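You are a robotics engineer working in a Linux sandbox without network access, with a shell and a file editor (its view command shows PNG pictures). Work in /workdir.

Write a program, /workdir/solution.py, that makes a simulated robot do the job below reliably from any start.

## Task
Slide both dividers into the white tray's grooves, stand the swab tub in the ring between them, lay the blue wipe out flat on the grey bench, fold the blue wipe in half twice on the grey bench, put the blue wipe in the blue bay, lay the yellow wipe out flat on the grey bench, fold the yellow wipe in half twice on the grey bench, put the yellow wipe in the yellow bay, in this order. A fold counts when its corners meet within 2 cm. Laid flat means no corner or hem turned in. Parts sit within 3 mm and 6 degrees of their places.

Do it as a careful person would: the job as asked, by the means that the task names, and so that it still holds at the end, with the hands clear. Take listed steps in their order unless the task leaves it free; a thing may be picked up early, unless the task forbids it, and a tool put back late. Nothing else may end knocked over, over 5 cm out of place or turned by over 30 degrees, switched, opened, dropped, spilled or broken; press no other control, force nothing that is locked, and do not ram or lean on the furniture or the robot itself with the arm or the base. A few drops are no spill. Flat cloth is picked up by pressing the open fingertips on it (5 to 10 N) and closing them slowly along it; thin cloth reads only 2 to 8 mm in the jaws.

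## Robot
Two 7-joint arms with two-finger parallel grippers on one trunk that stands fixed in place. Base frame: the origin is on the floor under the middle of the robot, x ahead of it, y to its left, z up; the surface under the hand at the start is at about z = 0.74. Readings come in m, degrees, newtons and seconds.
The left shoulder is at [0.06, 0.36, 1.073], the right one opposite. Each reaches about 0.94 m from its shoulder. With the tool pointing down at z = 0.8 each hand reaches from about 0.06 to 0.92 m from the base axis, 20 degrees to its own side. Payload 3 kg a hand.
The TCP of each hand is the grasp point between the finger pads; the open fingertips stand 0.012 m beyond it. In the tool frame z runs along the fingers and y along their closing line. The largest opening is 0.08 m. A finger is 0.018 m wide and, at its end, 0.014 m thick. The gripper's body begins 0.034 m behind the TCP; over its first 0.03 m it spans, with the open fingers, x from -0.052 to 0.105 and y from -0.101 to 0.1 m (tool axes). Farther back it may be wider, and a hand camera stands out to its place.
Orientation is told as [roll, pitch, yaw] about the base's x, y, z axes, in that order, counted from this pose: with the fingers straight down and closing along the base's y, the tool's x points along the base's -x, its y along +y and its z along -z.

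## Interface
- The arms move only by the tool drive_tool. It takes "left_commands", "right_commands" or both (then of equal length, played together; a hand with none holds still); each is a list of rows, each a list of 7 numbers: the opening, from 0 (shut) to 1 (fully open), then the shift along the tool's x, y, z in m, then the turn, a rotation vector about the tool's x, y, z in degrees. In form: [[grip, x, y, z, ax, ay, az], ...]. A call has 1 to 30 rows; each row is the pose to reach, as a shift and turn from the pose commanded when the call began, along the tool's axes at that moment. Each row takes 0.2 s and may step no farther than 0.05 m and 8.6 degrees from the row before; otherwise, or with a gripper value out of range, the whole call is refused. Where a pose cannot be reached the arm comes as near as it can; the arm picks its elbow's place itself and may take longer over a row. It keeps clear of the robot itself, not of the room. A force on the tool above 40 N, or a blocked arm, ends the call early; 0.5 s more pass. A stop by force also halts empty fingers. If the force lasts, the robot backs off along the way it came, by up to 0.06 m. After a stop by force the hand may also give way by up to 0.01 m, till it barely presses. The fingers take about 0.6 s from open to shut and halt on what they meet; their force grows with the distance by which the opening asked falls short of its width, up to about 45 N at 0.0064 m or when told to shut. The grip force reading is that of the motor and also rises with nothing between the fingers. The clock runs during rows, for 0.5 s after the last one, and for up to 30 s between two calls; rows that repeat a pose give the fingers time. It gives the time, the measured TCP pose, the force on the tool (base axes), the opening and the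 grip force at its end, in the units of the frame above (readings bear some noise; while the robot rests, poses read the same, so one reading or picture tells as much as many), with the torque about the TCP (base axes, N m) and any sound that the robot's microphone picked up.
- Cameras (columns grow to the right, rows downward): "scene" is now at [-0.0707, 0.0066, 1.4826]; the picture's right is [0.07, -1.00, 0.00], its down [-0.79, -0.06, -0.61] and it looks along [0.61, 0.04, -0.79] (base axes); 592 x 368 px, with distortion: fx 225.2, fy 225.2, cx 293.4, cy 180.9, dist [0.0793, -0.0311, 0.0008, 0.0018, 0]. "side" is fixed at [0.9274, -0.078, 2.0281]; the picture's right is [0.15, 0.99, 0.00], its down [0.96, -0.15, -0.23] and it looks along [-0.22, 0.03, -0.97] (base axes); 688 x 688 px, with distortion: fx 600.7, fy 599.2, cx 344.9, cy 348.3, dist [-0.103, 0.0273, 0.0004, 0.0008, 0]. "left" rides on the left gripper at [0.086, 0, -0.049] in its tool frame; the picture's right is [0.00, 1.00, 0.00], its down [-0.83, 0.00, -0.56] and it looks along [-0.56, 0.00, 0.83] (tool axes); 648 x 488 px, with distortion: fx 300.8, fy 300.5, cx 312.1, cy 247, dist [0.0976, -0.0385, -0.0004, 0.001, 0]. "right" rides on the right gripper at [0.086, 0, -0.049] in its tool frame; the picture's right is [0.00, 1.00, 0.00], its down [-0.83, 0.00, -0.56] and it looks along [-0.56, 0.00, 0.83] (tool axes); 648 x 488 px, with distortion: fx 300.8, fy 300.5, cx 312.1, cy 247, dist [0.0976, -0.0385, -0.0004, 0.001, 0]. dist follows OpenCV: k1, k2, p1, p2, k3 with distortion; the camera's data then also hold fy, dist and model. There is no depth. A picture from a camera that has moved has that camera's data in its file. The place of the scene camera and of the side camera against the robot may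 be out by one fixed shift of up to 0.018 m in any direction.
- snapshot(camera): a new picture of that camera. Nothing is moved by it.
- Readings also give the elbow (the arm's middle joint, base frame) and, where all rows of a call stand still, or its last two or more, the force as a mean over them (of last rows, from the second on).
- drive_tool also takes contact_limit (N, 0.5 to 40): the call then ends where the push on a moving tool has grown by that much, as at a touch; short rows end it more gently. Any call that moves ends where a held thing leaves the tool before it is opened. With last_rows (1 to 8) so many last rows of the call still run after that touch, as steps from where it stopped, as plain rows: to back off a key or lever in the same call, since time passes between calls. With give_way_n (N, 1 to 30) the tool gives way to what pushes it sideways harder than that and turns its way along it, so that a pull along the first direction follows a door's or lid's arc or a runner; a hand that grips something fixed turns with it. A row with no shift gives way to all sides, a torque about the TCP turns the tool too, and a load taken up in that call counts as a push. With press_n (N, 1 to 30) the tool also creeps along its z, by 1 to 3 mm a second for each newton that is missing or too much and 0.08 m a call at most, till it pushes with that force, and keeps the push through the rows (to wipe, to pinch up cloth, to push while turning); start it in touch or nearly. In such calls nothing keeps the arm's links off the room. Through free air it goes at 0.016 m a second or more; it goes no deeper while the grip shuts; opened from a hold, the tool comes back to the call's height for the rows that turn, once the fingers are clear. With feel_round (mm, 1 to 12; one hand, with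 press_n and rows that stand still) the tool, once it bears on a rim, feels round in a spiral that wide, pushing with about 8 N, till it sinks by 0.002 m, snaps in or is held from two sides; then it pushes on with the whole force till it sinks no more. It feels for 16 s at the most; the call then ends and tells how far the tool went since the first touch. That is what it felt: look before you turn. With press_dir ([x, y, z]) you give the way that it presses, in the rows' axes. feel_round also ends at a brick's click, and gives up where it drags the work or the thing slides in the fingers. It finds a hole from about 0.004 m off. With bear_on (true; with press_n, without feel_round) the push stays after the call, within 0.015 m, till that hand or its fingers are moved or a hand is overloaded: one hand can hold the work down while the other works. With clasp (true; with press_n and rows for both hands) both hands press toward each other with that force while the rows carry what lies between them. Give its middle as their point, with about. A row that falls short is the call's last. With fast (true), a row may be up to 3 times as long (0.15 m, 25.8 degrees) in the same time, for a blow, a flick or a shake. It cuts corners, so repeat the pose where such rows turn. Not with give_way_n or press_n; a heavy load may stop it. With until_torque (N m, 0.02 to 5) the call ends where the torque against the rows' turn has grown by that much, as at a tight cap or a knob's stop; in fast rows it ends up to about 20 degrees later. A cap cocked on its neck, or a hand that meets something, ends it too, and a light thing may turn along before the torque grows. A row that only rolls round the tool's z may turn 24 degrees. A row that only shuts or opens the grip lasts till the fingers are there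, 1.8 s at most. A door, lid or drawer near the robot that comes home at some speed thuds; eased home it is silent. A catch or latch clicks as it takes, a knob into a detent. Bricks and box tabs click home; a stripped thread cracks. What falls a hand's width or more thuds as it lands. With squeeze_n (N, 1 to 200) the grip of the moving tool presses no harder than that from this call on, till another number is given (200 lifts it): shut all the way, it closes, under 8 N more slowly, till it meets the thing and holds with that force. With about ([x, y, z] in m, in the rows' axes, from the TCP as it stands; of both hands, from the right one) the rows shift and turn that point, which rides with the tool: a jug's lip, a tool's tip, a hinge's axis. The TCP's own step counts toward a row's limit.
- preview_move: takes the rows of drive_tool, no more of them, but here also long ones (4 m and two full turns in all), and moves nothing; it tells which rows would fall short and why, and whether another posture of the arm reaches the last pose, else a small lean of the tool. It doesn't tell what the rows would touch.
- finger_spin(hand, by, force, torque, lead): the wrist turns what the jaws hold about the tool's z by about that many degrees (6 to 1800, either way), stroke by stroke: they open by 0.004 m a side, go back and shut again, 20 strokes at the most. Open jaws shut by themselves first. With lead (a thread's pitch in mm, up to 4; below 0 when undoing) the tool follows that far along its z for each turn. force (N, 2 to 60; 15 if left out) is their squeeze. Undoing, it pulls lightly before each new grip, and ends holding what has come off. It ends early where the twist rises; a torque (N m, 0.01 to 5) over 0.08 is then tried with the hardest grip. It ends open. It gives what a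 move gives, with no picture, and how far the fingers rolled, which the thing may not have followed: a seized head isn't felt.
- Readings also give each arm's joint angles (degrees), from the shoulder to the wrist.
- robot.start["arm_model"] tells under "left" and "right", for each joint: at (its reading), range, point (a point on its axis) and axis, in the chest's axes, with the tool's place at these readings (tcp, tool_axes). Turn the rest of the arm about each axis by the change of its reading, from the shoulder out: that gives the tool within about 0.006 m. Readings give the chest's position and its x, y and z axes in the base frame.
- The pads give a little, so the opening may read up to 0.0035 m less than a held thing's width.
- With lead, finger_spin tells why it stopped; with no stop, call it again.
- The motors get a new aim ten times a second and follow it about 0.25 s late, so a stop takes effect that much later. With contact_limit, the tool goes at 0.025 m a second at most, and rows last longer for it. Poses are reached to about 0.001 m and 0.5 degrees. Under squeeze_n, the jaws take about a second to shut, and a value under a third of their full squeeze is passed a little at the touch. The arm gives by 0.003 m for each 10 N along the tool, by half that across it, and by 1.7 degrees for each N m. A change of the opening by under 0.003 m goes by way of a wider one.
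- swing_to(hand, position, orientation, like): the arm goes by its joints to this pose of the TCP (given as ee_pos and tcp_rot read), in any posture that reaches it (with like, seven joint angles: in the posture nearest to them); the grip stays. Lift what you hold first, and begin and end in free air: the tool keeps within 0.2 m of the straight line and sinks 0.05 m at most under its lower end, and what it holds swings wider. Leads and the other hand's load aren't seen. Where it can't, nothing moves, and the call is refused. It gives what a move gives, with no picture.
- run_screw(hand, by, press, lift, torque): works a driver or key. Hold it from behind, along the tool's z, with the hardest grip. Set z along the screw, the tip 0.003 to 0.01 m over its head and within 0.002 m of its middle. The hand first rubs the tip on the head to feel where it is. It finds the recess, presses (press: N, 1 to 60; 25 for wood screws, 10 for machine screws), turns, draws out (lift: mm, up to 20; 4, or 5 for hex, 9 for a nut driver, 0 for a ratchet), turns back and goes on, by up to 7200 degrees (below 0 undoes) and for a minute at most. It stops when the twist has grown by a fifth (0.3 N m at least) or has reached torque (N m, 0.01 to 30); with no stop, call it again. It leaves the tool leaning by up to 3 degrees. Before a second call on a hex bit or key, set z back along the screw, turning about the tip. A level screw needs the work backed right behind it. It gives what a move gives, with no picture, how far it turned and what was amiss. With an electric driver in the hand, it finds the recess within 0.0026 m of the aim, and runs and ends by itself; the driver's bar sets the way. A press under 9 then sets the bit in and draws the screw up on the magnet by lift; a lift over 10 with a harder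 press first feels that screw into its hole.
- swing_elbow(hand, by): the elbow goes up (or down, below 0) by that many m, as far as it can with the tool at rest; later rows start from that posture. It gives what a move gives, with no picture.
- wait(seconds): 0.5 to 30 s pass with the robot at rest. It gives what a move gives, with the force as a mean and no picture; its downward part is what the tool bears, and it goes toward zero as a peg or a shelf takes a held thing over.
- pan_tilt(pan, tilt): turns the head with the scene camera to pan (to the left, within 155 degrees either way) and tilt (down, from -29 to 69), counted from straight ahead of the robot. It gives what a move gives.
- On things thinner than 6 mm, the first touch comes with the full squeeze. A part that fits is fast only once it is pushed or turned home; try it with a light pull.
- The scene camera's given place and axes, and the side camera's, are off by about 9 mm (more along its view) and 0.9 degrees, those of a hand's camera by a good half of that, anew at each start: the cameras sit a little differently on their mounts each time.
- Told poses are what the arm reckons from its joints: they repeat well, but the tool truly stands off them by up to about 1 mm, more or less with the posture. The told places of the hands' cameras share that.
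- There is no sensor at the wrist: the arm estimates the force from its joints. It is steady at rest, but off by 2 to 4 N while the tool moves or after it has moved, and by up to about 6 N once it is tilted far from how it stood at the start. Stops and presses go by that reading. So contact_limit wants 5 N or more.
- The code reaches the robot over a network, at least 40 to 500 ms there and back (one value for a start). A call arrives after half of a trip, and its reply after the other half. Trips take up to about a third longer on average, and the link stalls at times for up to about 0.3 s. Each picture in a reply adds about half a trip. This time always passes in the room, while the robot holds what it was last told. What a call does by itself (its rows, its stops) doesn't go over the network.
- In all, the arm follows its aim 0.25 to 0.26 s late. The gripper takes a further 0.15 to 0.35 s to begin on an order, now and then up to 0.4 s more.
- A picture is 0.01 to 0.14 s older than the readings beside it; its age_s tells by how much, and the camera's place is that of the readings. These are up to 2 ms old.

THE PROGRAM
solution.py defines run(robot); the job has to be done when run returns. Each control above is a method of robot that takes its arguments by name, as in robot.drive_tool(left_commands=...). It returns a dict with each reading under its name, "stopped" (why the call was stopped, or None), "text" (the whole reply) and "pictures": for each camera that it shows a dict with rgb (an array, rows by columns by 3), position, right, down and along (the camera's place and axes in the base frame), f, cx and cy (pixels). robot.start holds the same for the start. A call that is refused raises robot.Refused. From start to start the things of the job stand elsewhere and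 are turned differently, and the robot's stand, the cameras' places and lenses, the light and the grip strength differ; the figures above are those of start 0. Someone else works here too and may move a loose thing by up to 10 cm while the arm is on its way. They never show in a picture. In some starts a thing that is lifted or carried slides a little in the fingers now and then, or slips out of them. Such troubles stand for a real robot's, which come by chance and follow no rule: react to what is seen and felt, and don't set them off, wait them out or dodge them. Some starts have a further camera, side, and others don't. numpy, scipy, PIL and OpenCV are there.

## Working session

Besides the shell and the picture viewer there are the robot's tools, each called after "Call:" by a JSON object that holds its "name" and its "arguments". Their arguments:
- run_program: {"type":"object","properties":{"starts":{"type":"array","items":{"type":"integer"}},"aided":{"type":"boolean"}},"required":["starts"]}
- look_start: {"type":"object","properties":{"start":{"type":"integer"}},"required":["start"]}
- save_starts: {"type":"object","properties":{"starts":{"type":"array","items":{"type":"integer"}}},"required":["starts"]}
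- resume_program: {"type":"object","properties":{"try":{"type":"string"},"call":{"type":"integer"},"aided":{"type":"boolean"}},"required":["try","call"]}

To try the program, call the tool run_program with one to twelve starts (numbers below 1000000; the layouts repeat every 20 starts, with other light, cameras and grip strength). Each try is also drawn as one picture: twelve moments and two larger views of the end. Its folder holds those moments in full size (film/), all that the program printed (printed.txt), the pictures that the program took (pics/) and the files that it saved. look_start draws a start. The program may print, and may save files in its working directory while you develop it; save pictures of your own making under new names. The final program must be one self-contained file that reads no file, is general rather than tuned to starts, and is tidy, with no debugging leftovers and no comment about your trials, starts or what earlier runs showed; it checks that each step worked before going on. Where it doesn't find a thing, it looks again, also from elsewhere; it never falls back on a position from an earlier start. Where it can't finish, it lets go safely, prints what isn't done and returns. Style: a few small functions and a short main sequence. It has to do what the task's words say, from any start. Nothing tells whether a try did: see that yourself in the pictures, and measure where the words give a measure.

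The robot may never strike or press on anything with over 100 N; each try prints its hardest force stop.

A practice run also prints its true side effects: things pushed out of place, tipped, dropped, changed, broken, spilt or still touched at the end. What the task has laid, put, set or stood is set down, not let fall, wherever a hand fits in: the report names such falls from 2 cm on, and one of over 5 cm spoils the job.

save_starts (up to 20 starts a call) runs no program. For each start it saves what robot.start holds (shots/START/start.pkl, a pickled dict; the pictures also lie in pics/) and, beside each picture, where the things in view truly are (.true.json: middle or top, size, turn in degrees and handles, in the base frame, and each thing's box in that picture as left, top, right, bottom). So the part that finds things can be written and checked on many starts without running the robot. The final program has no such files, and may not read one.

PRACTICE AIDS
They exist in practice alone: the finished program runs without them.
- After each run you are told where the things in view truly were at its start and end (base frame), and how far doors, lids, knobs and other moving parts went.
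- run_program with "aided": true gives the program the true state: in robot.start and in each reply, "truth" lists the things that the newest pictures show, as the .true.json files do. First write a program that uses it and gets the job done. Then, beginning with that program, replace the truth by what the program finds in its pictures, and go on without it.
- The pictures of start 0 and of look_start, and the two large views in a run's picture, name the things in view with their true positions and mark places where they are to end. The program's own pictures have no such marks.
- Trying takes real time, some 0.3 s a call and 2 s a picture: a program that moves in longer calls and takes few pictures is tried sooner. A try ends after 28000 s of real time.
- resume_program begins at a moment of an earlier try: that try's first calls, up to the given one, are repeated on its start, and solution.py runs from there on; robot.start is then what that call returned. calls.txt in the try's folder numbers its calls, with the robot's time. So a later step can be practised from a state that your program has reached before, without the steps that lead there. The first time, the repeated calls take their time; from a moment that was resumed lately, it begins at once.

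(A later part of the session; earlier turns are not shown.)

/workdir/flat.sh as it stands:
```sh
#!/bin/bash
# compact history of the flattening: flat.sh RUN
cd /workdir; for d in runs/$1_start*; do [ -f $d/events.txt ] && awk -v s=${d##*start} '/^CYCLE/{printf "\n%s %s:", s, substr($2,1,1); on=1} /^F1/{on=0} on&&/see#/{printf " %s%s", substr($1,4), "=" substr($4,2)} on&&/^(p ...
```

Call:
{"name": "run_program", "arguments": {"starts": [40,41,44,45,46,49,50,51,52,55,57,59], "aided": true}}

```text
start 40: the program ran to its end; ended at 553 s after 298 calls; force stops 0; side effects: none; picture: runs/032_start40/film.png
truly, at the start (base frame, m): red divider middle [0.792, -0.352, 0.774], turned -83.0 degrees; red divider middle [0.836, -0.346, 0.774], turned -83.0 degrees; swab tub middle [0.794, -0.056, 0.785], turned -125.0 degrees; blue wipe middle [0.674, 0.419, 0.758], its own corners [[0.61, 0.477, 0.741], [0.615, 0.39, 0.741], [0.664, 0.314, 0.741], [0.759, 0.481, 0.745]], 32% lying open; grey bench top [0.62, 0.052, 0.74], turned -90.0 degrees; blue bay top [0.64, -0.187, 0.744], turned 180.0 degrees; yellow wipe middle [0.702, 0.123, 0.755], its own corners [[0.743, 0.062, 0.741], [0.78, 0.173, 0.764], [0.65, 0.233, 0.741], [0.632, 0.016, 0.745]], 43% lying open; yellow bay top [0.64, -0.409, 0.744], turned 180.0 degrees; white tray middle [0.64, -0.298, 0.762], turned 180.0 degrees; black slotted rest middle [0.814, -0.349, 0.75], turned -83.0 degrees
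truly, at the end (base frame, m): red divider middle [0.639, -0.328, 0.772], turned 180.0 degrees; red divider middle [0.64, -0.27, 0.772], turned 180.0 degrees; swab tub middle [0.64, -0.298, 0.789], turned 122.0 degrees; blue wipe middle [0.651, -0.189, 0.751], its own corners [[0.57, -0.139, 0.745], [0.6, -0.139, 0.746], [0.601, -0.132, 0.745], [0.597, -0.125, 0.751]], 28% lying open; grey bench top [0.62, 0.052, 0.74], turned -90.0 degrees; blue bay top [0.64, -0.188, 0.744], turned 180.0 degrees; yellow wipe middle [0.64, -0.407, 0.756], its own corners [[0.632, -0.489, 0.759], [0.624, -0.455, 0.747], [0.724, -0.475, 0.757], [0.709, -0.331, 0.762]], 34% lying open; yellow bay top [0.639, -0.41, 0.744], turned 180.0 degrees; white tray middle [0.639, -0.299, 0.762], turned 180.0 degrees; black slotted rest middle [0.814, -0.349, 0.75], turned -83.0 degrees
real 806 elbows [0.3879, -0.4231]

start 41: the program ran to its end; ended at 505 s after 258 calls; force stops 0; side effects: none; picture: runs/032_start41/film.png
truly, at the start (base frame, m): red divider middle [0.843, -0.231, 0.774], turned -113.0 degrees; red divider middle [0.883, -0.248, 0.774], turned -113.0 degrees; swab tub middle [0.779, -0.055, 0.785], turned -73.0 degrees; blue wipe middle [0.677, 0.401, 0.758], its own corners [[0.597, 0.415, 0.741], [0.633, 0.354, 0.741], [0.696, 0.306, 0.741], [0.733, 0.494, 0.746]], 33% lying open; grey bench top [0.62, 0.052, 0.74], turned -90.0 degrees; blue bay top [0.64, -0.187, 0.744], turned 180.0 degrees; yellow wipe middle [0.753, 0.086, 0.755], its own corners [[0.783, 0.037, 0.743], [0.818, 0.166, 0.741], [0.717, 0.175, 0.741], [0.715, -0.03, 0.746]], 39% lying open; yellow bay top [0.64, -0.409, 0.744], turned 180.0 degrees; white tray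 middle [0.64, -0.298, 0.762], turned 180.0 degrees; black slotted rest middle [0.863, -0.239, 0.75], turned -113.0 degrees
truly, at the end (base frame, m): red divider middle [0.64, -0.328, 0.772], turned 180.0 degrees; red divider middle [0.641, -0.269, 0.772], turned 180.0 degrees; swab tub middle [0.64, -0.298, 0.789], turned 174.0 degrees; blue wipe middle [0.665, -0.19, 0.75], its own corners [[0.588, -0.117, 0.745], [0.629, -0.129, 0.749], [0.618, -0.155, 0.749], [0.595, -0.143, 0.75]], 32% lying open; grey bench top [0.62, 0.052, 0.74], turned -90.0 degrees; blue bay top [0.641, -0.187, 0.744], turned 180.0 degrees; yellow wipe middle [0.619, -0.409, 0.75], its own corners [[0.673, -0.477, 0.748], [0.673, -0.476, 0.745], [0.659, -0.475, 0.749], [0.67, -0.46, 0.748]], 26% lying open; yellow bay top [0.64, -0.409, 0.744], turned 180.0 degrees; white tray middle [0.64, -0.298, 0.762], turned 180.0 degrees; black slotted rest middle [0.863, -0.24, 0.75], turned -113.0 degrees
real 734 elbows [0.388, -0.3931]

start 44: the program ran to its end; ended at 430 s after 252 calls; force stops 0; side effects: none; picture: runs/032_start44/film.png
truly, at the start (base frame, m): red divider middle [0.839, -0.273, 0.774], turned -86.0 degrees; red divider middle [0.883, -0.27, 0.774], turned -86.0 degrees; swab tub middle [0.773, -0.015, 0.785], turned -66.0 degrees; blue wipe middle [0.641, 0.398, 0.76], its own corners [[0.567, 0.417, 0.742], [0.586, 0.33, 0.741], [0.659, 0.294, 0.741], [0.713, 0.483, 0.745]], 36% lying open; grey bench top [0.62, 0.052, 0.74], turned -90.0 degrees; blue bay top [0.64, -0.187, 0.744], turned 180.0 degrees; yellow wipe middle [0.701, 0.117, 0.753], its own corners [[0.721, 0.088, 0.747], [0.755, 0.193, 0.742], [0.653, 0.213, 0.741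], [0.648, -0.001, 0.743]], 42% lying open; yellow bay top [0.64, -0.409, 0.744], turned 180.0 degrees; white tray middle [0.64, -0.298, 0.762], turned 180.0 degrees; black slotted rest middle [0.861, -0.272, 0.75], turned -86.0 degrees
truly, at the end (base frame, m): red divider middle [0.641, -0.327, 0.772], turned 180.0 degrees; red divider middle [0.641, -0.268, 0.772], turned 180.0 degrees; swab tub middle [0.641, -0.298, 0.789], turned 178.0 degrees; blue wipe middle [0.649, -0.183, 0.748], its own corners [[0.593, -0.121, 0.747], [0.597, -0.122, 0.745], [0.607, -0.111, 0.75], [0.593, -0.122, 0.748]], 27% lying open; grey bench top [0.62, 0.052, 0.74], turned -90.0 degrees; blue bay top [0.64, -0.187, 0.744], turned 180.0 degrees; yellow wipe middle [0.634, -0.41, 0.749], its own corners [[0.688, -0.461, 0.752], [0.701, -0.464, 0.747], [0.7, -0.47, 0.746], [0.685, -0.465, 0.753]], 26% lying open; yellow bay top [0.64, -0.409, 0.744], turned 180.0 degrees; white tray middle [0.64, -0.298, 0.762], turned 180.0 degrees; black slotted rest middle [0.861, -0.272, 0.75], turned -86.0 degrees
real 668 elbows [0.388, -0.3939]

start 45: the program ran to its end; ended at 475 s after 260 calls; force stops 0; side effects: none; picture: runs/032_start45/film.png
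truly, at the start (base frame, m): red divider middle [0.778, -0.306, 0.774], turned -83.0 degrees; red divider middle [0.821, -0.3, 0.774], turned -83.0 degrees; swab tub middle [0.869, -0.039, 0.785], turned -48.0 degrees; blue wipe middle [0.634, 0.424, 0.758], its own corners [[0.59, 0.472, 0.741], [0.557, 0.397, 0.741], [0.609, 0.329, 0.741], [0.739, 0.453, 0.745]], 35% lying open; grey bench top [0.62, 0.052, 0.74], turned -90.0 degrees; blue bay top [0.64, -0.187, 0.744], turned 180.0 degrees; yellow wipe middle [0.716, 0.099, 0.755], its own corners [[0.749, 0.073, 0.745], [0.762, 0.186, 0.769], [0.677, 0.194, 0.741], [0.667, -0.021, 0.743]], 40% lying open; yellow bay top [0.64, -0.409, 0.744], turned 180.0 degrees; white tray middle [0.64, -0.298, 0.762], turned 180.0 degrees; black slotted rest middle [0.799, -0.303, 0.75], turned -83.0 degrees
truly, at the end (base frame, m): red divider middle [0.641, -0.326, 0.772], turned -180.0 degrees; red divider middle [0.64, -0.269, 0.772], turned -180.0 degrees; swab tub middle [0.64, -0.298, 0.789], turned -155.0 degrees; blue wipe middle [0.662, -0.195, 0.751], its own corners [[0.604, -0.145, 0.748], [0.609, -0.14, 0.748], [0.592, -0.134, 0.745], [0.629, -0.125, 0.749]], 28% lying open; grey bench top [0.62, 0.052, 0.74], turned -90.0 degrees; blue bay top [0.64, -0.187, 0.744], turned -180.0 degrees; yellow wipe middle [0.624, -0.41, 0.75], its own corners [[0.667, -0.488, 0.745], [0.672, -0.462, 0.747], [0.675, -0.469, 0.745], [0.677, -0.482, 0.751]], 27% lying open; yellow bay top [0.64, -0.409, 0.744], turned -180.0 degrees; white tray middle [0.64, -0.298, 0.762], turned -180.0 degrees; black slotted rest middle [0.8, -0.303, 0.75], turned -83.0 degrees
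real 707 elbows [0.3889, -0.366]

start 46: the program ran to its end; ended at 679 s after 330 calls; force stops 0; side effects: none; picture: runs/032_start46/film.png
truly, at the start (base frame, m): red divider middle [0.793, -0.316, 0.774], turned -111.0 degrees; red divider middle [0.834, -0.332, 0.774], turned -111.0 degrees; swab tub middle [0.868, -0.104, 0.785], turned -23.0 degrees; blue wipe middle [0.686, 0.41, 0.756], its own corners [[0.635, 0.464, 0.741], [0.609, 0.399, 0.741], [0.679, 0.289, 0.742], [0.781, 0.454, 0.745]], 35% lying open; grey bench top [0.62, 0.052, 0.74], turned -90.0 degrees; blue bay top [0.64, -0.187, 0.744], turned 180.0 degrees; yellow wipe middle [0.79, 0.094, 0.756], its own corners [[0.83, 0.068, 0.741], [0.836, 0.187, 0.741], [0.764, 0.176, 0.745], [0.741, -0.019, 0.745]], 37% lying open; yellow bay top [0.64, -0.409, 0.744], turned 180.0 degrees; white tray middle [0.64, -0.298, 0.762], turned 180.0 degrees; black slotted rest middle [0.813, -0.324, 0.75], turned -111.0 degrees
truly, at the end (base frame, m): red divider middle [0.642, -0.326, 0.772], turned -180.0 degrees; red divider middle [0.642, -0.268, 0.772], turned -180.0 degrees; swab tub middle [0.642, -0.297, 0.789], turned -136.0 degrees; blue wipe middle [0.641, -0.186, 0.755], its own corners [[0.556, -0.248, 0.771], [0.556, -0.136, 0.745], [0.624, -0.121, 0.745], [0.614, -0.107, 0.757]], 33% lying open; grey bench top [0.62, 0.052, 0.74], turned -90.0 degrees; blue bay top [0.641, -0.186, 0.744], turned -180.0 degrees; yellow wipe middle [0.632, -0.407, 0.749], its own corners [[0.708, -0.464, 0.747], [0.682, -0.457, 0.746], [0.675, -0.465, 0.745], [0.699, -0.464, 0.751]], 28% lying open; yellow bay top [0.641, -0.408, 0.744], turned -180.0 degrees;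 white tray middle [0.641, -0.297, 0.762], turned -180.0 degrees; black slotted rest middle [0.813, -0.324, 0.75], turned -111.0 degrees
real 974 elbows [0.3879, -0.3919]

start 49: the program ran to its end; ended at 676 s after 331 calls; force stops 0; side effects: none; picture: runs/032_start49/film.png
truly, at the start (base frame, m): red divider middle [0.812, -0.229, 0.774], turned -108.0 degrees; red divider middle [0.854, -0.242, 0.774], turned -108.0 degrees; swab tub middle [0.752, -0.049, 0.785], turned 128.0 degrees; blue wipe middle [0.724, 0.392, 0.759], its own corners [[0.656, 0.408, 0.741], [0.681, 0.325, 0.741], [0.761, 0.298, 0.741], [0.769, 0.486, 0.745]], 33% lying open; grey bench top [0.62, 0.052, 0.74], turned -90.0 degrees; blue bay top [0.64, -0.187, 0.744], turned 180.0 degrees; yellow wipe middle [0.74, 0.113, 0.754], its own corners [[0.76, 0.07, 0.744], [0.802, 0.183, 0.76], [0.705, 0.212, 0.741], [0.695, 0.004, 0.747]], 38% lying open; yellow bay top [0.64, -0.409, 0.744], turned 180.0 degrees; white tray middle [0.64, -0.298, 0.762], turned 180.0 degrees; black slotted rest middle [0.833, -0.235, 0.75], turned -108.0 degrees
truly, at the end (base frame, m): red divider middle [0.638, -0.33, 0.772], turned -180.0 degrees; red divider middle [0.639, -0.271, 0.772], turned -180.0 degrees; swab tub middle [0.639, -0.299, 0.789], turned 13.0 degrees; blue wipe middle [0.661, -0.179, 0.751], its own corners [[0.632, -0.11, 0.753], [0.611, -0.12, 0.753], [0.613, -0.118, 0.752], [0.599, -0.125, 0.745]], 27% lying open; grey bench top [0.62, 0.052, 0.74], turned -90.0 degrees; blue bay top [0.639, -0.189, 0.744], turned -180.0 degrees; yellow wipe middle [0.615, -0.413, 0.749], its own corners [[0.677, -0.476, 0.748], [0.675, -0.472, 0.745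], [0.652, -0.48, 0.748], [0.668, -0.472, 0.749]], 27% lying open; yellow bay top [0.639, -0.411, 0.744], turned -180.0 degrees; white tray middle [0.639, -0.3, 0.762], turned -180.0 degrees; black slotted rest middle [0.833, -0.235, 0.75], turned -108.0 degrees
real 979 elbows [0.3941, -0.4182]

start 50: the program ran to its end; ended at 500 s after 259 calls; force stops 0; side effects: none; picture: runs/032_start50/film.png
truly, at the start (base frame, m): red divider middle [0.776, -0.251, 0.774], turned -88.0 degrees; red divider middle [0.82, -0.25, 0.774], turned -88.0 degrees; swab tub middle [0.774, -0.023, 0.785], turned 123.0 degrees; blue wipe middle [0.681, 0.397, 0.758], its own corners [[0.608, 0.453, 0.741], [0.593, 0.372, 0.741], [0.675, 0.287, 0.741], [0.768, 0.452, 0.746]], 33% lying open; grey bench top [0.62, 0.052, 0.74], turned -90.0 degrees; blue bay top [0.64, -0.187, 0.744], turned 180.0 degrees; yellow wipe middle [0.824, 0.113, 0.756], its own corners [[0.857, 0.059, 0.743], [0.905, 0.147, 0.777], [0.749, 0.212, 0.741], [0.776, 0.01, 0.745]], 39% lying open; yellow bay top [0.64, -0.409, 0.744], turned 180.0 degrees; white tray middle [0.64, -0.298, 0.762], turned 180.0 degrees; black slotted rest middle [0.798, -0.25, 0.75], turned -88.0 degrees
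truly, at the end (base frame, m): red divider middle [0.641, -0.326, 0.772], turned -180.0 degrees; red divider middle [0.64, -0.268, 0.772], turned -180.0 degrees; swab tub middle [0.64, -0.296, 0.789], turned 8.0 degrees; blue wipe middle [0.665, -0.193, 0.751], its own corners [[0.603, -0.14, 0.748], [0.605, -0.138, 0.747], [0.614, -0.134, 0.745], [0.611, -0.137, 0.754]], 24% lying open; grey bench top [0.62, 0.052, 0.74], turned -90.0 degrees; blue bay top [0.64, -0.186, 0.744], turned -180.0 degrees; yellow wipe middle [0.615, -0.408, 0.755], its own corners [[0.674, -0.463, 0.745], [0.669, -0.44, 0.746], [0.664, -0.473, 0.746], [0.679, -0.462, 0.752]], 23% lying open; yellow bay top [0.64, -0.408, 0.744], turned -180.0 degrees; white tray middle [0.64, -0.297, 0.762], turned -180.0 degrees; black slotted rest middle [0.798, -0.25, 0.75], turned -88.0 degrees
real 738 elbows [0.384, -0.4149]

start 51: the program ran to its end; ended at 484 s after 272 calls; force stops 0; side effects: none; picture: runs/032_start51/film.png
truly, at the start (base frame, m): red divider middle [0.777, -0.239, 0.774], turned -99.0 degrees; red divider middle [0.82, -0.246, 0.774], turned -99.0 degrees; swab tub middle [0.68, -0.018, 0.785], turned -155.0 degrees; blue wipe middle [0.658, 0.434, 0.758], its own corners [[0.607, 0.449, 0.741], [0.624, 0.37, 0.752], [0.66, 0.337, 0.741], [0.749, 0.492, 0.748]], 31% lying open; grey bench top [0.62, 0.052, 0.74], turned -90.0 degrees; blue bay top [0.64, -0.187, 0.744], turned 180.0 degrees; yellow wipe middle [0.818, 0.145, 0.757], its own corners [[0.858, 0.11, 0.741], [0.862, 0.23, 0.762], [0.766, 0.224, 0.743], [0.803, 0.032, 0.747]], 34% lying open; yellow bay top [0.64, -0.409, 0.744], turned 180.0 degrees; white tray middle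 [0.64, -0.298, 0.762], turned 180.0 degrees; black slotted rest middle [0.799, -0.243, 0.75], turned -99.0 degrees
truly, at the end (base frame, m): red divider middle [0.64, -0.326, 0.772], turned 180.0 degrees; red divider middle [0.641, -0.269, 0.772], turned 180.0 degrees; swab tub middle [0.64, -0.297, 0.789], turned 86.0 degrees; blue wipe middle [0.663, -0.187, 0.752], its own corners [[0.584, -0.141, 0.745], [0.611, -0.139, 0.746], [0.614, -0.133, 0.745], [0.609, -0.116, 0.746]], 28% lying open; grey bench top [0.62, 0.052, 0.74], turned -90.0 degrees; blue bay top [0.64, -0.187, 0.744], turned 180.0 degrees; yellow wipe middle [0.63, -0.406, 0.75], its own corners [[0.708, -0.449, 0.745], [0.678, -0.457, 0.747], [0.689, -0.458, 0.746], [0.696, -0.459, 0.756]], 27% lying open; yellow bay top [0.64, -0.409, 0.744], turned 180.0 degrees; white tray middle [0.64, -0.298, 0.762], turned 180.0 degrees; black slotted rest middle [0.799, -0.243, 0.75], turned -99.0 degrees
real 737 elbows [0.413, -0.406]

start 52: the program ran to its end; ended at 625 s after 320 calls; force stops 0; side effects: none; picture: runs/032_start52/film.png
truly, at the start (base frame, m): red divider middle [0.8, -0.335, 0.774], turned -89.0 degrees; red divider middle [0.844, -0.335, 0.774], turned -89.0 degrees; swab tub middle [0.89, -0.102, 0.785], turned 155.0 degrees; blue wipe middle [0.629, 0.415, 0.758], its own corners [[0.563, 0.418, 0.741], [0.585, 0.337, 0.741], [0.665, 0.319, 0.741], [0.689, 0.509, 0.746]], 36% lying open; grey bench top [0.62, 0.052, 0.74], turned -90.0 degrees; blue bay top [0.64, -0.187, 0.744], turned 180.0 degrees; yellow wipe middle [0.722, 0.075, 0.755], its own corners [[0.782, 0.024, 0.744], [0.783, 0.16, 0.756], [0.674, 0.155, 0.741], [0.692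, -0.044, 0.745]], 39% lying open; yellow bay top [0.64, -0.409, 0.744], turned 180.0 degrees; white tray middle [0.64, -0.298, 0.762], turned 180.0 degrees; black slotted rest middle [0.822, -0.335, 0.75], turned -89.0 degrees
truly, at the end (base frame, m): red divider middle [0.641, -0.327, 0.772], turned -180.0 degrees; red divider middle [0.641, -0.268, 0.772], turned -180.0 degrees; swab tub middle [0.641, -0.297, 0.789], turned 47.0 degrees; blue wipe middle [0.648, -0.187, 0.751], its own corners [[0.586, -0.136, 0.752], [0.593, -0.131, 0.747], [0.588, -0.129, 0.745], [0.601, -0.151, 0.755]], 25% lying open; grey bench top [0.62, 0.052, 0.74], turned -90.0 degrees; blue bay top [0.641, -0.187, 0.744], turned -180.0 degrees; yellow wipe middle [0.621, -0.413, 0.75], its own corners [[0.683, -0.461, 0.748], [0.674, -0.477, 0.747], [0.682, -0.481, 0.746], [0.669, -0.468, 0.755]], 27% lying open; yellow bay top [0.641, -0.409, 0.744], turned -180.0 degrees; white tray middle [0.641, -0.298, 0.762], turned -180.0 degrees; black slotted rest middle [0.822, -0.335, 0.75], turned -89.0 degrees
real 915 elbows [0.39, -0.39]

start 55: the program ran to its end; ended at 582 s after 261 calls; force stops 0; side effects: none; picture: runs/032_start55/film.png
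truly, at the start (base frame, m): red divider middle [0.836, -0.243, 0.774], turned -87.0 degrees; red divider middle [0.88, -0.24, 0.774], turned -87.0 degrees; swab tub middle [0.742, -0.016, 0.785], turned -27.0 degrees; blue wipe middle [0.704, 0.385, 0.758], its own corners [[0.626, 0.411, 0.741], [0.629, 0.341, 0.741], [0.719, 0.281, 0.748], [0.771, 0.466, 0.745]], 34% lying open; grey bench top [0.62, 0.052, 0.74], turned -90.0 degrees; blue bay top [0.64, -0.187, 0.744], turned 180.0 degrees; yellow wipe middle [0.727, 0.099, 0.754], its own corners [[0.78, 0.037, 0.744], [0.81, 0.172, 0.762], [0.651, 0.188, 0.741], [0.68, -0.018, 0.749]], 47% lying open; yellow bay top [0.64, -0.409, 0.744], turned 180.0 degrees; white tray middle [0.64, -0.298, 0.762], turned 180.0 degrees; black slotted rest middle [0.858, -0.242, 0.75], turned -87.0 degrees
truly, at the end (base frame, m): red divider middle [0.641, -0.326, 0.772], turned -180.0 degrees; red divider middle [0.641, -0.268, 0.772], turned 180.0 degrees; swab tub middle [0.64, -0.296, 0.789], turned -144.0 degrees; blue wipe middle [0.661, -0.191, 0.751], its own corners [[0.609, -0.141, 0.748], [0.614, -0.137, 0.747], [0.602, -0.118, 0.745], [0.617, -0.12, 0.749]], 26% lying open; grey bench top [0.62, 0.052, 0.74], turned -90.0 degrees; blue bay top [0.64, -0.186, 0.744], turned 180.0 degrees; yellow wipe middle [0.62, -0.408, 0.75], its own corners [[0.684, -0.459, 0.748], [0.682, -0.456, 0.747], [0.688, -0.456, 0.745], [0.674, -0.466, 0.757]], 26% lying open; yellow bay top [0.64, -0.408, 0.744], turned 180.0 degrees; white tray middle [0.64, -0.297, 0.762], turned 180.0 degrees; black slotted rest middle [0.857, -0.242, 0.75], turned -87.0 degrees
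real 831 elbows [0.3799, -0.403]

start 57: the program ran to its end; ended at 512 s after 253 calls; force stops 0; side effects: none; picture: runs/032_start57/film.png
truly, at the start (base frame, m): red divider middle [0.856, -0.325, 0.774], turned -53.0 degrees; red divider middle [0.891, -0.299, 0.774], turned -53.0 degrees; swab tub middle [0.793, -0.125, 0.785], turned 86.0 degrees; blue wipe middle [0.652, 0.39, 0.758], its own corners [[0.584, 0.457, 0.741], [0.569, 0.367, 0.741], [0.661, 0.302, 0.743], [0.733, 0.456, 0.745]], 33% lying open; grey bench top [0.62, 0.052, 0.74], turned -90.0 degrees; blue bay top [0.64, -0.187, 0.744], turned 180.0 degrees; yellow wipe middle [0.72, 0.12, 0.757], its own corners [[0.754, 0.069, 0.743], [0.795, 0.185, 0.758], [0.707, 0.203, 0.741], [0.666, 0.018, 0.744]], 37% lying open; yellow bay top [0.64, -0.409, 0.744], turned 180.0 degrees; white tray middle [0.64, -0.298, 0.762], turned 180.0 degrees
truly, at the end (base frame, m): red divider middle [0.641, -0.327, 0.772], turned -180.0 degrees; red divider middle [0.641, -0.269, 0.772], turned -180.0 degrees; swab tub middle [0.64, -0.297, 0.789], turned -22.0 degrees; blue wipe middle [0.642, -0.185, 0.749], its own corners [[0.582, -0.133, 0.748], [0.584, -0.118, 0.745], [0.61, -0.108, 0.745], [0.58, -0.141, 0.748]], 29% lying open; grey bench top [0.62, 0.052, 0.74], turned -90.0 degrees; blue bay top [0.64, -0.187, 0.744], turned -180.0 degrees; yellow wipe middle [0.631, -0.402, 0.749], its own corners [[0.695, -0.455, 0.745], [0.671, -0.467, 0.746], [0.699, -0.451, 0.75], [0.696, -0.456, 0.749]], 27% lying open; yellow bay top [0.64, -0.409, 0.744], turned -180.0 degrees; white tray middle [0.64, -0.298, 0.762], turned -180.0 degrees; black slotted rest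 middle [0.874, -0.312, 0.75], turned -53.0 degrees
real 737 elbows [0.3839, -0.3731]

start 59: the program ran to its end; ended at 583 s after 284 calls; force stops 0; side effects: none; picture: runs/032_start59/film.png
truly, at the start (base frame, m): red divider middle [0.856, -0.302, 0.774], turned -94.0 degrees; red divider middle [0.9, -0.304, 0.774], turned -94.0 degrees; swab tub middle [0.778, -0.076, 0.785], turned 59.0 degrees; blue wipe middle [0.726, 0.387, 0.759], its own corners [[0.653, 0.433, 0.741], [0.658, 0.363, 0.742], [0.727, 0.284, 0.741], [0.804, 0.454, 0.745]], 32% lying open; grey bench top [0.62, 0.052, 0.74], turned -90.0 degrees; blue bay top [0.64, -0.187, 0.744], turned 180.0 degrees; yellow wipe middle [0.739, 0.124, 0.756], its own corners [[0.76, 0.081, 0.742], [0.793, 0.202, 0.741], [0.725, 0.229, 0.741], [0.666, 0.033, 0.743]], 37% lying open; yellow bay top [0.64, -0.409, 0.744], turned 180.0 degrees; white tray middle [0.64, -0.298, 0.762], turned 180.0 degrees; black slotted rest middle [0.878, -0.303, 0.75], turned -94.0 degrees
truly, at the end (base frame, m): red divider middle [0.642, -0.326, 0.772], turned 180.0 degrees; red divider middle [0.641, -0.268, 0.772], turned 180.0 degrees; swab tub middle [0.64, -0.296, 0.789], turned -53.0 degrees; blue wipe middle [0.658, -0.183, 0.751], its own corners [[0.58, -0.13, 0.745], [0.611, -0.13, 0.746], [0.615, -0.125, 0.745], [0.604, -0.119, 0.751]], 27% lying open; grey bench top [0.62, 0.052, 0.74], turned -90.0 degrees; blue bay top [0.641, -0.186, 0.744], turned 180.0 degrees; yellow wipe middle [0.669, -0.414, 0.761], its own corners [[0.749, -0.449, 0.755], [0.7, -0.328, 0.752], [0.695, -0.478, 0.746], [0.684, -0.479, 0.748]], 32% lying open; yellow bay top [0.641, -0.408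, 0.744], turned 180.0 degrees; white tray middle [0.641, -0.297, 0.762], turned 180.0 degrees; black slotted rest middle [0.878, -0.303, 0.75], turned -94.0 degrees
real 846 elbows [0.384, -0.3831]
```

```bash
cd /workdir; ./flat.sh 032; for d in runs/032_start*; do echo "== $d"; grep -h "CYCLE\|^F[12]\|BAY\|missed\|SPINE\|held" $d/events.txt | sed "s/'//g; s/ top [0-9.]*//; s/ size \(\[[0-9,]*\]\).*/ \1/" | cut -c1-120; done
```

```text
40 b: #21=.31 pull #22=.43 trail #23=.43 trail #24=.45 trail #25=.45 trail #26=.78 trail #27=.97 slide #28=.97
40 y: #44=.44 pull #45=.98 slide #46=.99
41 b: #19=.33 pull #20=.65 trail #21=.89 trail #22=.96 slide #23=.97
41 y: #39=.39 pull #40=.84 trail #41=.86 trail #42=.00
44 b: #19=.35 pull #20=.71 trail #22=.85 trail #23=.99
44 y: #39=.40 pull #40=.85 trail #41=.00 slide #42=.96
45 b: #19=.35 pull #21=.85 pull #22=.95 slide #23=.94
45 y: #39=.40 pull #40=.78 trail #41=.96 trail #42=.99 slide #43=.98
46 b: #19=.36 pull #20=.37 trail #21=.41 trail #22=.45 trail #23=.51 trail #24=.53 trail #25=.56 trail #27=.66 slide #28=.60 slide #29=.64 spread #30=.98 trail #31=.98 slide #32=.98
46 y: #48=.38 pull #49=.84 trail #50=.98 trail #51=.99
49 b: #19=.33 pull #20=.33 trail #21=.34 trail #22=.33 trail #23=.34 trail #24=.35 trail #25=.35 trail #26=.36 pull #27=.56 slide #28=.58 spread #29=.94 trail #30=.96 trail #31=.97
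49 y: #47=.38 pull #48=.78 trail #49=.92 trail #50=.99
50 b: #19=.33 pull #20=.43 trail #21=.65 trail #22=.97 slide #23=.97
50 y: #39=.42 pull #40=.84 trail #41=.00 slide #42=.99
51 b: #19=.30 pull #20=.46 trail #21=.61 trail #22=.65 trail #23=.72 trail #25=.95
51 y: #41=.34 pull #42=.78 trail #43=.99 slide #44=.98
52 b: #19=.35 pull #20=.40 trail #21=.46 trail #22=.59 trail #23=.71 trail #24=.79 trail #25=.79 trail #26=.80 trail #27=.81 trail #28=.81 slide #29=.78 spread #30=.96
52 y: #46=.39 pull #47=.84 trail #48=.99 slide #49=.99
55 b: #19=.33 pull #20=.44 trail #22=.68 trail #23=.99 slide #24=.89
55 y: #40=.47 pull #41=.84 trail #42=.99 slide #43=.99
57 b: #19=.33 pull #20=.44 trail #22=.60 trail #23=.81 trail #24=.97
57 y: #40=.36 pull #41=.99 slide #42=.99
59 b: #19=.32 pull #20=.43 trail #21=.45 trail #22=.74 trail #24=.99 slide #25=.98
59 y: #42=.37 pull #43=.84 trail #44=.99 slide #45=.99
== runs/032_start40
CYCLE blue {op: 0.06, lead2: 0.0, off2: 0.012, far: 0.06, corner: 1.0}
F1 pre [[-3,-4],[2,0]] fold [[3,-2],[6,-2]] WORST 6
   held [3.0] d[18,11,5] e[-3,11,10] z[5,-26,-2] WORST 35
F2 pre [[-4,1],[0,-2]] d[8,37,11] e[-7,9,16] z[3,-1,-1] WORST 38
SPINE left 0.041 0.012 [140,128]
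   held [3.0] d[7,5,3] e[-4,8,9] z[7,-26,0] WORST 35
BAY relaid d[3,34,8] e[-7,8,13] z[4,-1,-1] WORST 35
SPINE right 0.025 0.0 [140,127]
BAY held 0.003 d[18,10,6] e[-4,12,6] z[4,-27,2] WORST 36
BAY FINAL d[4,31,1] e[-7,7,7] z[6,0,1] WORST 32
CYCLE yellow {op: 0.075, lead2: 0.008, off2: 0.0, far: 0.03, corner: 1.0}
F1 pre [[-3,-8],[-1,-2]] fold [[1,-7],[5,-2]] WORST 7
   held [3.6] d[36,23,10] e[1,4,1] z[13,4,-2] WORST 38
F2 pre [[-24,1],[-15,-3]] d[-4,6,11] e[7,12,8] z[5,5,3] WORST 15
SPINE left 0.041 0.012 [127,124]
   held [8.6] d[27,-18,-44] e[23,55,35] z[30,-31,-31] WORST 94
BAY relaid d[-22,5,-30] e[22,58,38] z[3,0,0] WORST 58
SPINE right 0.033 0.012 [141,110]
missed [8.3]
SPINE right 0.041 0.012 [140,112]
BAY held 0.003 d[-7,5,-72] e[25,17,170] z[28,-53,-24] WORST 186
BAY FINAL d[-8,92,76] e[34,15,159] z[-12,-2,3] WORST 176
== runs/032_start41
CYCLE blue {op: 0.075, lead2: 0.008, off2: 0.012, far: 0.03, corner: 1.0}
F1 pre [[1,-8],[4,-6]] fold [[23,-16],[8,-15]] WORST 28
   held [3.7] d[33,14,12] e[21,39,17] z[22,2,-7] WORST 45
F2 pre [[-33,2],[-2,17]] d[-14,2,9] e[15,35,20] z[8,4,5] WORST 35
SPINE left 0.025 0.0 [127,125]
   held [3.1] d[34,13,13] e[20,41,14] z[43,30,8] WORST 58
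BAY relaid d[-26,-19,-1] e[21,46,22] z[7,3,6] WORST 50
SPINE right 0.041 0.0 [135,131]
BAY held 0.0035 d[52,39,37] e[-4,23,15] z[58,37,9] WORST 78
BAY FINAL d[-41,-30,-7] e[12,38,26] z[4,4,5] WORST 49
CYCLE yellow {op: 0.075, lead2: 0.008, off2: 0.0, far: 0.06, corner: 1.0}
F1 pre [[-1,2],[-3,1]] fold [[5,0],[2,4]] WORST 5
   held [3.3] d[60,29,5] e[22,3,5] z[21,4,-6] WORST 67
F2 pre [[-15,-1],[-19,2]] d[-17,6,13] e[-20,-5,2] z[1,1,2] WORST 37
SPINE left 0.033 0.0 [130,130]
   held [3.3] d[35,27,7] e[-17,3,2] z[31,10,-1] WORST 50
BAY relaid d[-17,2,9] e[-11,8,4] z[3,4,3] WORST 30
SPINE right 0.025 0.0 [125,126]
BAY held 0.0031 d[25,17,5] e[-3,13,-1] z[26,10,3] WORST 36
BAY FINAL d[-14,-3,0] e[1,16,-1] z[4,3,3] WORST 19
== runs/032_start44
CYCLE blue {op: 0.06, lead2: 0.0, off2: 0.0, far: 0.03, corner: 1.0}
F1 pre [[2,4],[0,1]] fold [[4,3],[4,2]] WORST 5
   held [3.4] d[14,9,5] e[-9,1,3] z[2,0,-2] WORST 17
F2 pre [[5,-1],[0,-1]] d[12,8,8] e[-6,-3,3] z[6,1,1] WORST 15
SPINE left 0.033 0.0 [126,127]
   held [7.0] d[14,6,4] e[3,2,4] z[7,1,-2] WORST 16
BAY relaid d[0,5,6] e[-5,2,2] z[7,3,1] WORST 11
SPINE right 0.025 0.012 [125,126]
BAY held 0.0028 d[17,13,12] e[-14,-1,-2] z[19,1,-1] WORST 29
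BAY FINAL d[-10,4,4] e[-11,0,-1] z[5,3,2] WORST 18
CYCLE yellow {op: 0.075, lead2: 0.008, off2: 0.012, far: 0.03, corner: 1.0}
F1 pre [[8,-10],[8,11]] fold [[18,-6],[5,-11]] WORST 19
   held [3.4] d[44,39,24] e[0,14,7] z[11,2,3] WORST 45
F2 pre [[-18,1],[-1,14]] d[-5,5,-1] e[-1,13,8] z[7,5,1] WORST 17
SPINE left 0.033 0.0 [124,124]
   held [3.4] d[37,42,15] e[-9,0,2] z[27,17,6] WORST 47
BAY relaid d[-15,-4,1] e[-2,9,5] z[7,5,1] WORST 18
SPINE right 0.025 0.0 [126,125]
BAY held 0.0031 d[42,33,16] e[20,18,10] z[32,21,2] WORST 56
BAY FINAL d[-15,-12,1] e[5,9,6] z[7,6,1] WORST 17
== runs/032_start45
CYCLE blue {op: 0.075, lead2: 0.008, off2: 0.0, far: 0.03, corner: 1.0}
F1 pre [[1,-11],[0,-23]] fold [[30,-22],[5,-23]] WORST 37
   held [4.1] d[55,35,24] e[-8,8,1] z[41,8,17] WORST 69
F2 pre [[-35,-2],[10,23]] d[-22,5,-7] e[-9,16,12] z[5,2,2] WORST 37
SPINE left 0.033 0.0 [130,130]
   held [3.4] d[32,24,16] e[-14,4,-1] z[49,16,17] WORST 60
BAY relaid d[-29,2,-5] e[-10,15,10] z[3,3,2] WORST 40
SPINE right 0.041 0.0 [126,130]
BAY held 0.0037 d[13,14,12] e[-9,8,3] z[43,17,19] WORST 46
BAY FINAL d[-37,-12,-17] e[-9,11,6] z[4,3,3] WORST 38
CYCLE yellow {op: 0.06, lead2: 0.0, off2: 0.012, far: 0.06, corner: 0.0}
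F1 pre [[3,0],[6,-4]] fold [[4,0],[7,-2]] WORST 7
   held [3.4] d[37,29,5] e[-19,-24,6] z[12,11,2] WORST 43
F2 pre [[5,2],[7,-1]] d[8,4,6] e[-22,-23,6] z[3,0,0] WORST 29
SPINE left 0.033 0.0 [127,134]
   held [3.4] d[45,46,11] e[-9,-14,3] z[13,17,6] WORST 51
BAY relaid d[12,-1,4] e[-15,-24,5] z[5,0,0] WORST 29
SPINE right 0.041 0.0 [124,134]
BAY held 0.0037 d[36,33,17] e[-14,-22,2] z[15,18,13] WORST 44
BAY FINAL d[2,-8,-3] e[-13,-19,7] z[6,0,2] WORST 27
== runs/032_start46
CYCLE blue {op: 0.06, lead2: 0.0, off2: 0.0, far: 0.03, corner: 1.0}
F1 pre [[0,-2],[2,-2]] fold [[6,-3],[7,-1]] WORST 10
   held [6.3] d[41,53,-55] e[-12,86,28] z[-15,-35,-36] WORST 123
F2 pre [[1,1],[5,0]] d[15,92,-24] e[-20,112,26] z[0,2,0] WORST 153
SPINE left 0.025 0.0 [143,185]
   held [3.5] d[-3,-9,-53] e[-18,103,4] z[-15,-60,-60] WORST 129
BAY relaid d[17,54,29] e[-19,146,16] z[-3,-1,-4] WORST 169
SPINE right 0.033 0.012 [143,180]
BAY held 0.0034 d[-3,-27,-7] e[-18,60,7] z[-15,-68,-68] WORST 97
BAY FINAL d[10,67,68] e[-14,127,15] z[12,26,0] WORST 153
CYCLE yellow {op: 0.06, lead2: 0.0, off2: 0.012, far: 0.03, corner: 1.0}
F1 pre [[-6,2],[2,-6]] fold [[5,-4],[5,-4]] WORST 8
   held [2.9] d[41,47,7] e[-13,-23,6] z[8,14,-1] WORST 54
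F2 pre [[-1,4],[7,4]] d[14,3,7] e[-8,-20,10] z[6,2,1] WORST 30
SPINE left 0.025 0.0 [127,130]
   held [2.9] d[40,43,19] e[0,-4,2] z[-11,-19,-1] WORST 47
BAY relaid d[29,38,14] e[12,12,18] z[4,0,-2] WORST 40
SPINE right 0.033 0.0 [137,122]
BAY held 0.0034 d[36,35,15] e[-19,-18,-3] z[-7,-19,-1] WORST 44
BAY FINAL d[24,33,7] e[1,1,8] z[6,2,1] WORST 33
== runs/032_start49
CYCLE blue {op: 0.075, lead2: 0.004, off2: 0.012, far: 0.03, corner: 0.0}
F1 pre [[4,-2],[0,-6]] fold [[7,0],[1,0]] WORST 9
   held [3.2] d[39,16,16] e[-18,-2,3] z[19,0,-3] WORST 47
F2 pre [[-11,-4],[-11,2]] d[-4,11,8] e[-21,-4,3] z[10,0,1] WORST 28
SPINE left 0.041 0.0 [128,132]
   held [3.4] d[56,19,16] e[-37,-16,-15] z[45,11,11] WORST 81
BAY relaid d[-16,22,17] e[-59,-29,-32] z[10,5,5] WORST 62
SPINE right 0.033 0.012 [121,141]
BAY held 0.0034 d[51,27,25] e[-54,-21,-17] z[26,-7,-10] WORST 79
BAY FINAL d[-33,-12,-14] e[-15,-5,-7] z[8,8,7] WORST 37
CYCLE yellow {op: 0.075, lead2: 0.004, off2: 0.012, far: 0.06, corner: 0.0}
F1 pre [[0,0],[-7,-2]] fold [[4,-1],[2,3]] WORST 5
   held [3.2] d[41,27,5] e[-15,1,-2] z[14,5,-5] WORST 46
F2 pre [[-10,-3],[-12,-1]] d[5,10,16] e[-1,17,4] z[3,6,5] WORST 21
SPINE left 0.041 0.0 [127,123]
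   held [2.8] d[27,21,6] e[-24,-12,-7] z[30,14,1] WORST 47
BAY relaid d[-9,4,10] e[-8,3,0] z[3,4,2] WORST 21
SPINE right 0.025 0.012 [125,125]
BAY held 0.0076 d[15,6,4] e[-11,-1,-7] z[32,12,-1] WORST 37
BAY FINAL d[-23,-7,2] e[-8,0,-4] z[3,4,3] WORST 25
== runs/032_start50
CYCLE blue {op: 0.075, lead2: 0.004, off2: 0.012, far: 0.03, corner: 0.0}
F1 pre [[-2,-10],[-1,-9]] fold [[2,-4],[7,-2]] WORST 7
   held [4.8] d[28,19,15] e[10,11,12] z[10,-8,-6] WORST 31
F2 pre [[-6,2],[0,-3]] d[4,18,15] e[1,6,16] z[7,0,0] WORST 22
SPINE left 0.041 0.0 [127,124]
   held [4.0] d[29,24,16] e[23,14,8] z[19,-1,-1] WORST 42
BAY relaid d[7,13,11] e[18,12,13] z[9,3,1] WORST 21
SPINE right 0.033 0.0 [122,122]
BAY held 0.0046 d[23,13,11] e[8,13,9] z[10,-8,-8] WORST 26
BAY FINAL d[3,11,9] e[3,6,4] z[9,3,2] WORST 13
CYCLE yellow {op: 0.06, lead2: 0.008, off2: 0.012, far: 0.03, corner: 1.0}
F1 pre [[-2,-4],[0,-6]] fold [[3,-2],[10,-2]] WORST 10
   held [4.5] d[46,36,10] e[-6,-3,16] z[0,-1,-3] WORST 46
F2 pre [[-12,1],[-8,-6]] d[17,13,10] e[-1,-1,16] z[6,0,1] WORST 19
SPINE left 0.025 0.012 [116,127]
   held [3.8] d[22,11,3] e[-9,-6,15] z[6,5,3] WORST 31
BAY relaid d[9,5,3] e[-8,-9,12] z[7,0,1] WORST 22
SPINE right 0.041 0.0 [115,130]
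BAY held 0.0042 d[14,2,4] e[5,5,28] z[7,6,4] WORST 29
BAY FINAL d[15,10,5] e[11,10,33] z[6,-1,0] WORST 33
== runs/032_start51
CYCLE blue {op: 0.075, lead2: 0.0, off2: 0.0, far: 0.06, corner: 1.0}
F1 pre [[1,3],[-1,-7]] fold [[7,-5],[4,-4]] WORST 9
   held [3.2] d[32,15,16] e[-3,16,3] z[1,-23,1] WORST 35
F2 pre [[-1,2],[8,5]] d[12,37,8] e[1,19,10] z[5,0,0] WORST 42
SPINE left 0.033 0.012 [141,123]
   held [2.8] d[27,13,16] e[-5,14,6] z[7,-21,2] WORST 37
BAY relaid d[4,31,3] e[-8,13,8] z[3,0,1] WORST 34
SPINE right 0.041 0.012 [137,122]
BAY held 0.0032 d[19,9,7] e[-2,13,7] z[6,-20,3] WORST 32
BAY FINAL d[5,30,3] e[-17,8,6] z[1,0,1] WORST 35
CYCLE yellow {op: 0.06, lead2: 0.004, off2: 0.0, far: 0.03, corner: 0.0}
F1 pre [[0,-7],[4,-10]] fold [[3,-6],[9,-5]] WORST 13
   held [2.8] d[33,15,0] e[8,10,7] z[3,-11,3] WORST 34
F2 pre [[-8,4],[3,-2]] d[16,28,2] e[-1,6,8] z[12,-1,0] WORST 29
SPINE left 0.033 0.012 [133,124]
   held [4.0] d[24,17,6] e[-5,6,5] z[2,-15,9] WORST 26
BAY relaid d[10,24,-2] e[-2,6,6] z[13,0,1] WORST 26
SPINE right 0.025 0.012 [131,123]
BAY held 0.0036 d[19,9,0] e[3,13,8] z[5,-13,13] WORST 28
BAY FINAL d[7,19,-11] e[-1,9,1] z[10,-1,1] WORST 31
== runs/032_start52
CYCLE blue {op: 0.06, lead2: 0.004, off2: 0.012, far: 0.06, corner: 0.0}
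F1 pre [[-1,-11],[-2,-6]] fold [[2,-8],[4,-7]] WORST 11
   held [3.2] d[23,8,8] e[27,29,10] z[7,-8,1] WORST 36
F2 pre [[-14,3],[1,1]] d[7,18,2] e[25,30,6] z[12,4,3] WORST 35
SPINE left 0.033 0.0 [120,123]
   held [6.1] d[49,34,12] e[27,9,-7] z[28,5,7] WORST 63
BAY relaid d[2,10,1] e[33,12,2] z[12,7,3] WORST 35
SPINE right 0.033 0.0 [117,121]
BAY held 0.0058 d[52,48,37] e[24,7,0] z[26,10,11] WORST 63
BAY FINAL d[-13,2,-5] e[22,7,2] z[10,7,2] WORST 27
CYCLE yellow {op: 0.06, lead2: 0.004, off2: 0.0, far: 0.03, corner: 1.0}
F1 pre [[0,-4],[0,-8]] fold [[4,-3],[7,-5]] WORST 9
   held [4.3] d[21,9,8] e[16,30,2] z[1,-14,4] WORST 34
F2 pre [[-9,1],[-1,-2]] d[12,23,4] e[18,34,7] z[9,-1,1] WORST 41
SPINE left 0.041 0.012 [127,128]
   held [3.5] d[21,15,1] e[5,20,2] z[26,1,12] WORST 34
BAY relaid d[-3,11,-4] e[9,21,2] z[10,-1,1] WORST 24
SPINE right 0.041 0.012 [121,128]
BAY held 0.0067 d[19,14,1] e[3,16,4] z[33,9,12] WORST 38
BAY FINAL d[-13,1,-8] e[13,20,4] z[9,2,1] WORST 20
== runs/032_start55
CYCLE blue {op: 0.06, lead2: 0.004, off2: 0.0, far: 0.06, corner: 1.0}
F1 pre [[8,-21],[21,39]] fold [[14,-3],[30,-1]] WORST 30
   held [3.5] d[39,38,33] e[6,18,14] z[6,-6,-3] WORST 42
F2 pre [[-7,15],[-2,-1]] d[7,18,11] e[13,29,31] z[4,2,1] WORST 34
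SPINE left 0.033 0.012 [127,134]
   held [5.6] d[32,32,28] e[8,18,16] z[11,-1,1] WORST 37
BAY relaid d[-1,9,4] e[16,30,27] z[5,2,2] WORST 31
SPINE right 0.033 0.0 [122,134]
BAY held 0.0042 d[26,24,22] e[0,16,12] z[26,13,16] WORST 37
BAY FINAL d[-15,-7,-12] e[2,23,19] z[4,3,2] WORST 24
CYCLE yellow {op: 0.075, lead2: 0.004, off2: 0.012, far: 0.03, corner: 1.0}
F1 pre [[-1,-3],[5,-6]] fold [[3,-4],[8,-5]] WORST 9
   held [3.2] d[30,22,14] e[3,14,10] z[11,-9,-3] WORST 32
F2 pre [[-8,4],[0,-1]] d[0,18,10] e[3,14,13] z[12,1,1] WORST 24
SPINE left 0.033 0.0 [128,123]
   held [3.2] d[22,17,8] e[-13,-3,2] z[22,4,4] WORST 34
BAY relaid d[-10,5,3] e[-5,3,5] z[12,3,1] WORST 20
SPINE right 0.041 0.012 [122,127]
BAY held 0.0038 d[18,11,4] e[-11,-3,4] z[34,14,10] WORST 40
BAY FINAL d[-14,-4,-6] e[-10,-3,0] z[12,3,2] WORST 21
== runs/032_start57
CYCLE blue {op: 0.075, lead2: 0.0, off2: 0.012, far: 0.03, corner: 0.0}
F1 pre [[4,1],[0,1]] fold [[32,-7],[3,-9]] WORST 33
   held [3.4] d[39,10,4] e[-9,14,5] z[21,-1,-2] WORST 45
F2 pre [[-8,-12],[7,17]] d[-3,12,9] e[-12,20,13] z[3,3,2] WORST 35
SPINE left 0.041 0.012 [131,132]
   held [3.7] d[11,5,-2] e[-1,24,14] z[28,1,0] WORST 37
BAY relaid d[-20,4,3] e[-8,24,12] z[2,4,3] WORST 40
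SPINE right 0.025 0.0 [128,131]
BAY held 0.0031 d[22,22,10] e[-8,23,14] z[31,1,0] WORST 43
BAY FINAL d[-26,4,2] e[-10,23,15] z[0,3,3] WORST 45
CYCLE yellow {op: 0.075, lead2: 0.0, off2: 0.012, far: 0.03, corner: 1.0}
F1 pre [[0,-7],[4,3]] fold [[1,-6],[5,3]] WORST 12
   held [3.4] d[27,20,15] e[-6,1,3] z[22,-3,-3] WORST 35
F2 pre [[-4,4],[-1,0]] d[-12,10,11] e[-17,-8,-4] z[0,4,4] WORST 27
SPINE left 0.041 0.012 [131,123]
   held [3.4] d[27,7,6] e[-21,-3,-4] z[39,1,0] WORST 52
BAY relaid d[-23,5,4] e[-17,0,-2] z[1,4,3] WORST 33
SPINE right 0.033 0.0 [124,123]
BAY held 0.0031 d[13,8,6] e[-14,2,-2] z[36,0,1] WORST 41
BAY FINAL d[-24,4,1] e[-12,4,-1] z[1,5,4] WORST 32
== runs/032_start59
CYCLE blue {op: 0.06, lead2: 0.0, off2: 0.012, far: 0.06, corner: 0.0}
F1 pre [[3,-11],[6,-2]] fold [[1,-6],[3,-4]] WORST 9
   held [2.9] d[24,10,10] e[1,7,9] z[3,-26,-3] WORST 33
F2 pre [[-7,1],[3,-1]] d[8,36,10] e[-7,6,10] z[8,0,1] WORST 36
SPINE left 0.033 0.0 [140,129]
   held [2.9] d[33,18,15] e[-9,7,1] z[9,-25,2] WORST 40
BAY relaid d[2,33,4] e[-6,10,7] z[8,0,2] WORST 36
SPINE right 0.025 0.012 [140,127]
missed [7.7]
SPINE right 0.033 0.012 [141,127]
BAY held 0.0029 d[22,18,17] e[-5,7,5] z[9,-26,0] WORST 37
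BAY FINAL d[11,35,4] e[-6,5,5] z[6,0,1] WORST 35
CYCLE yellow {op: 0.075, lead2: 0.0, off2: 0.012, far: 0.03, corner: 1.0}
F1 pre [[3,-1],[6,-4]] fold [[5,-2],[6,-5]] WORST 8
   held [3.8] d[19,16,4] e[1,2,1] z[3,-2,3] WORST 19
F2 pre [[-2,2],[4,1]] d[6,8,2] e[-3,-2,4] z[8,2,1] WORST 11
SPINE left 0.025 0.012 [123,123]
   held [3.5] d[36,36,2] e[27,20,7] z[7,3,1] WORST 46
BAY relaid d[8,8,1] e[15,13,7] z[10,4,1] WORST 20
SPINE right 0.025 0.0 [121,129]
BAY held 0.009 d[30,22,-80] e[0,78,135] z[16,-16,24] WORST 175
BAY FINAL d[-11,54,6] e[-1,29,150] z[2,9,6] WORST 152
```

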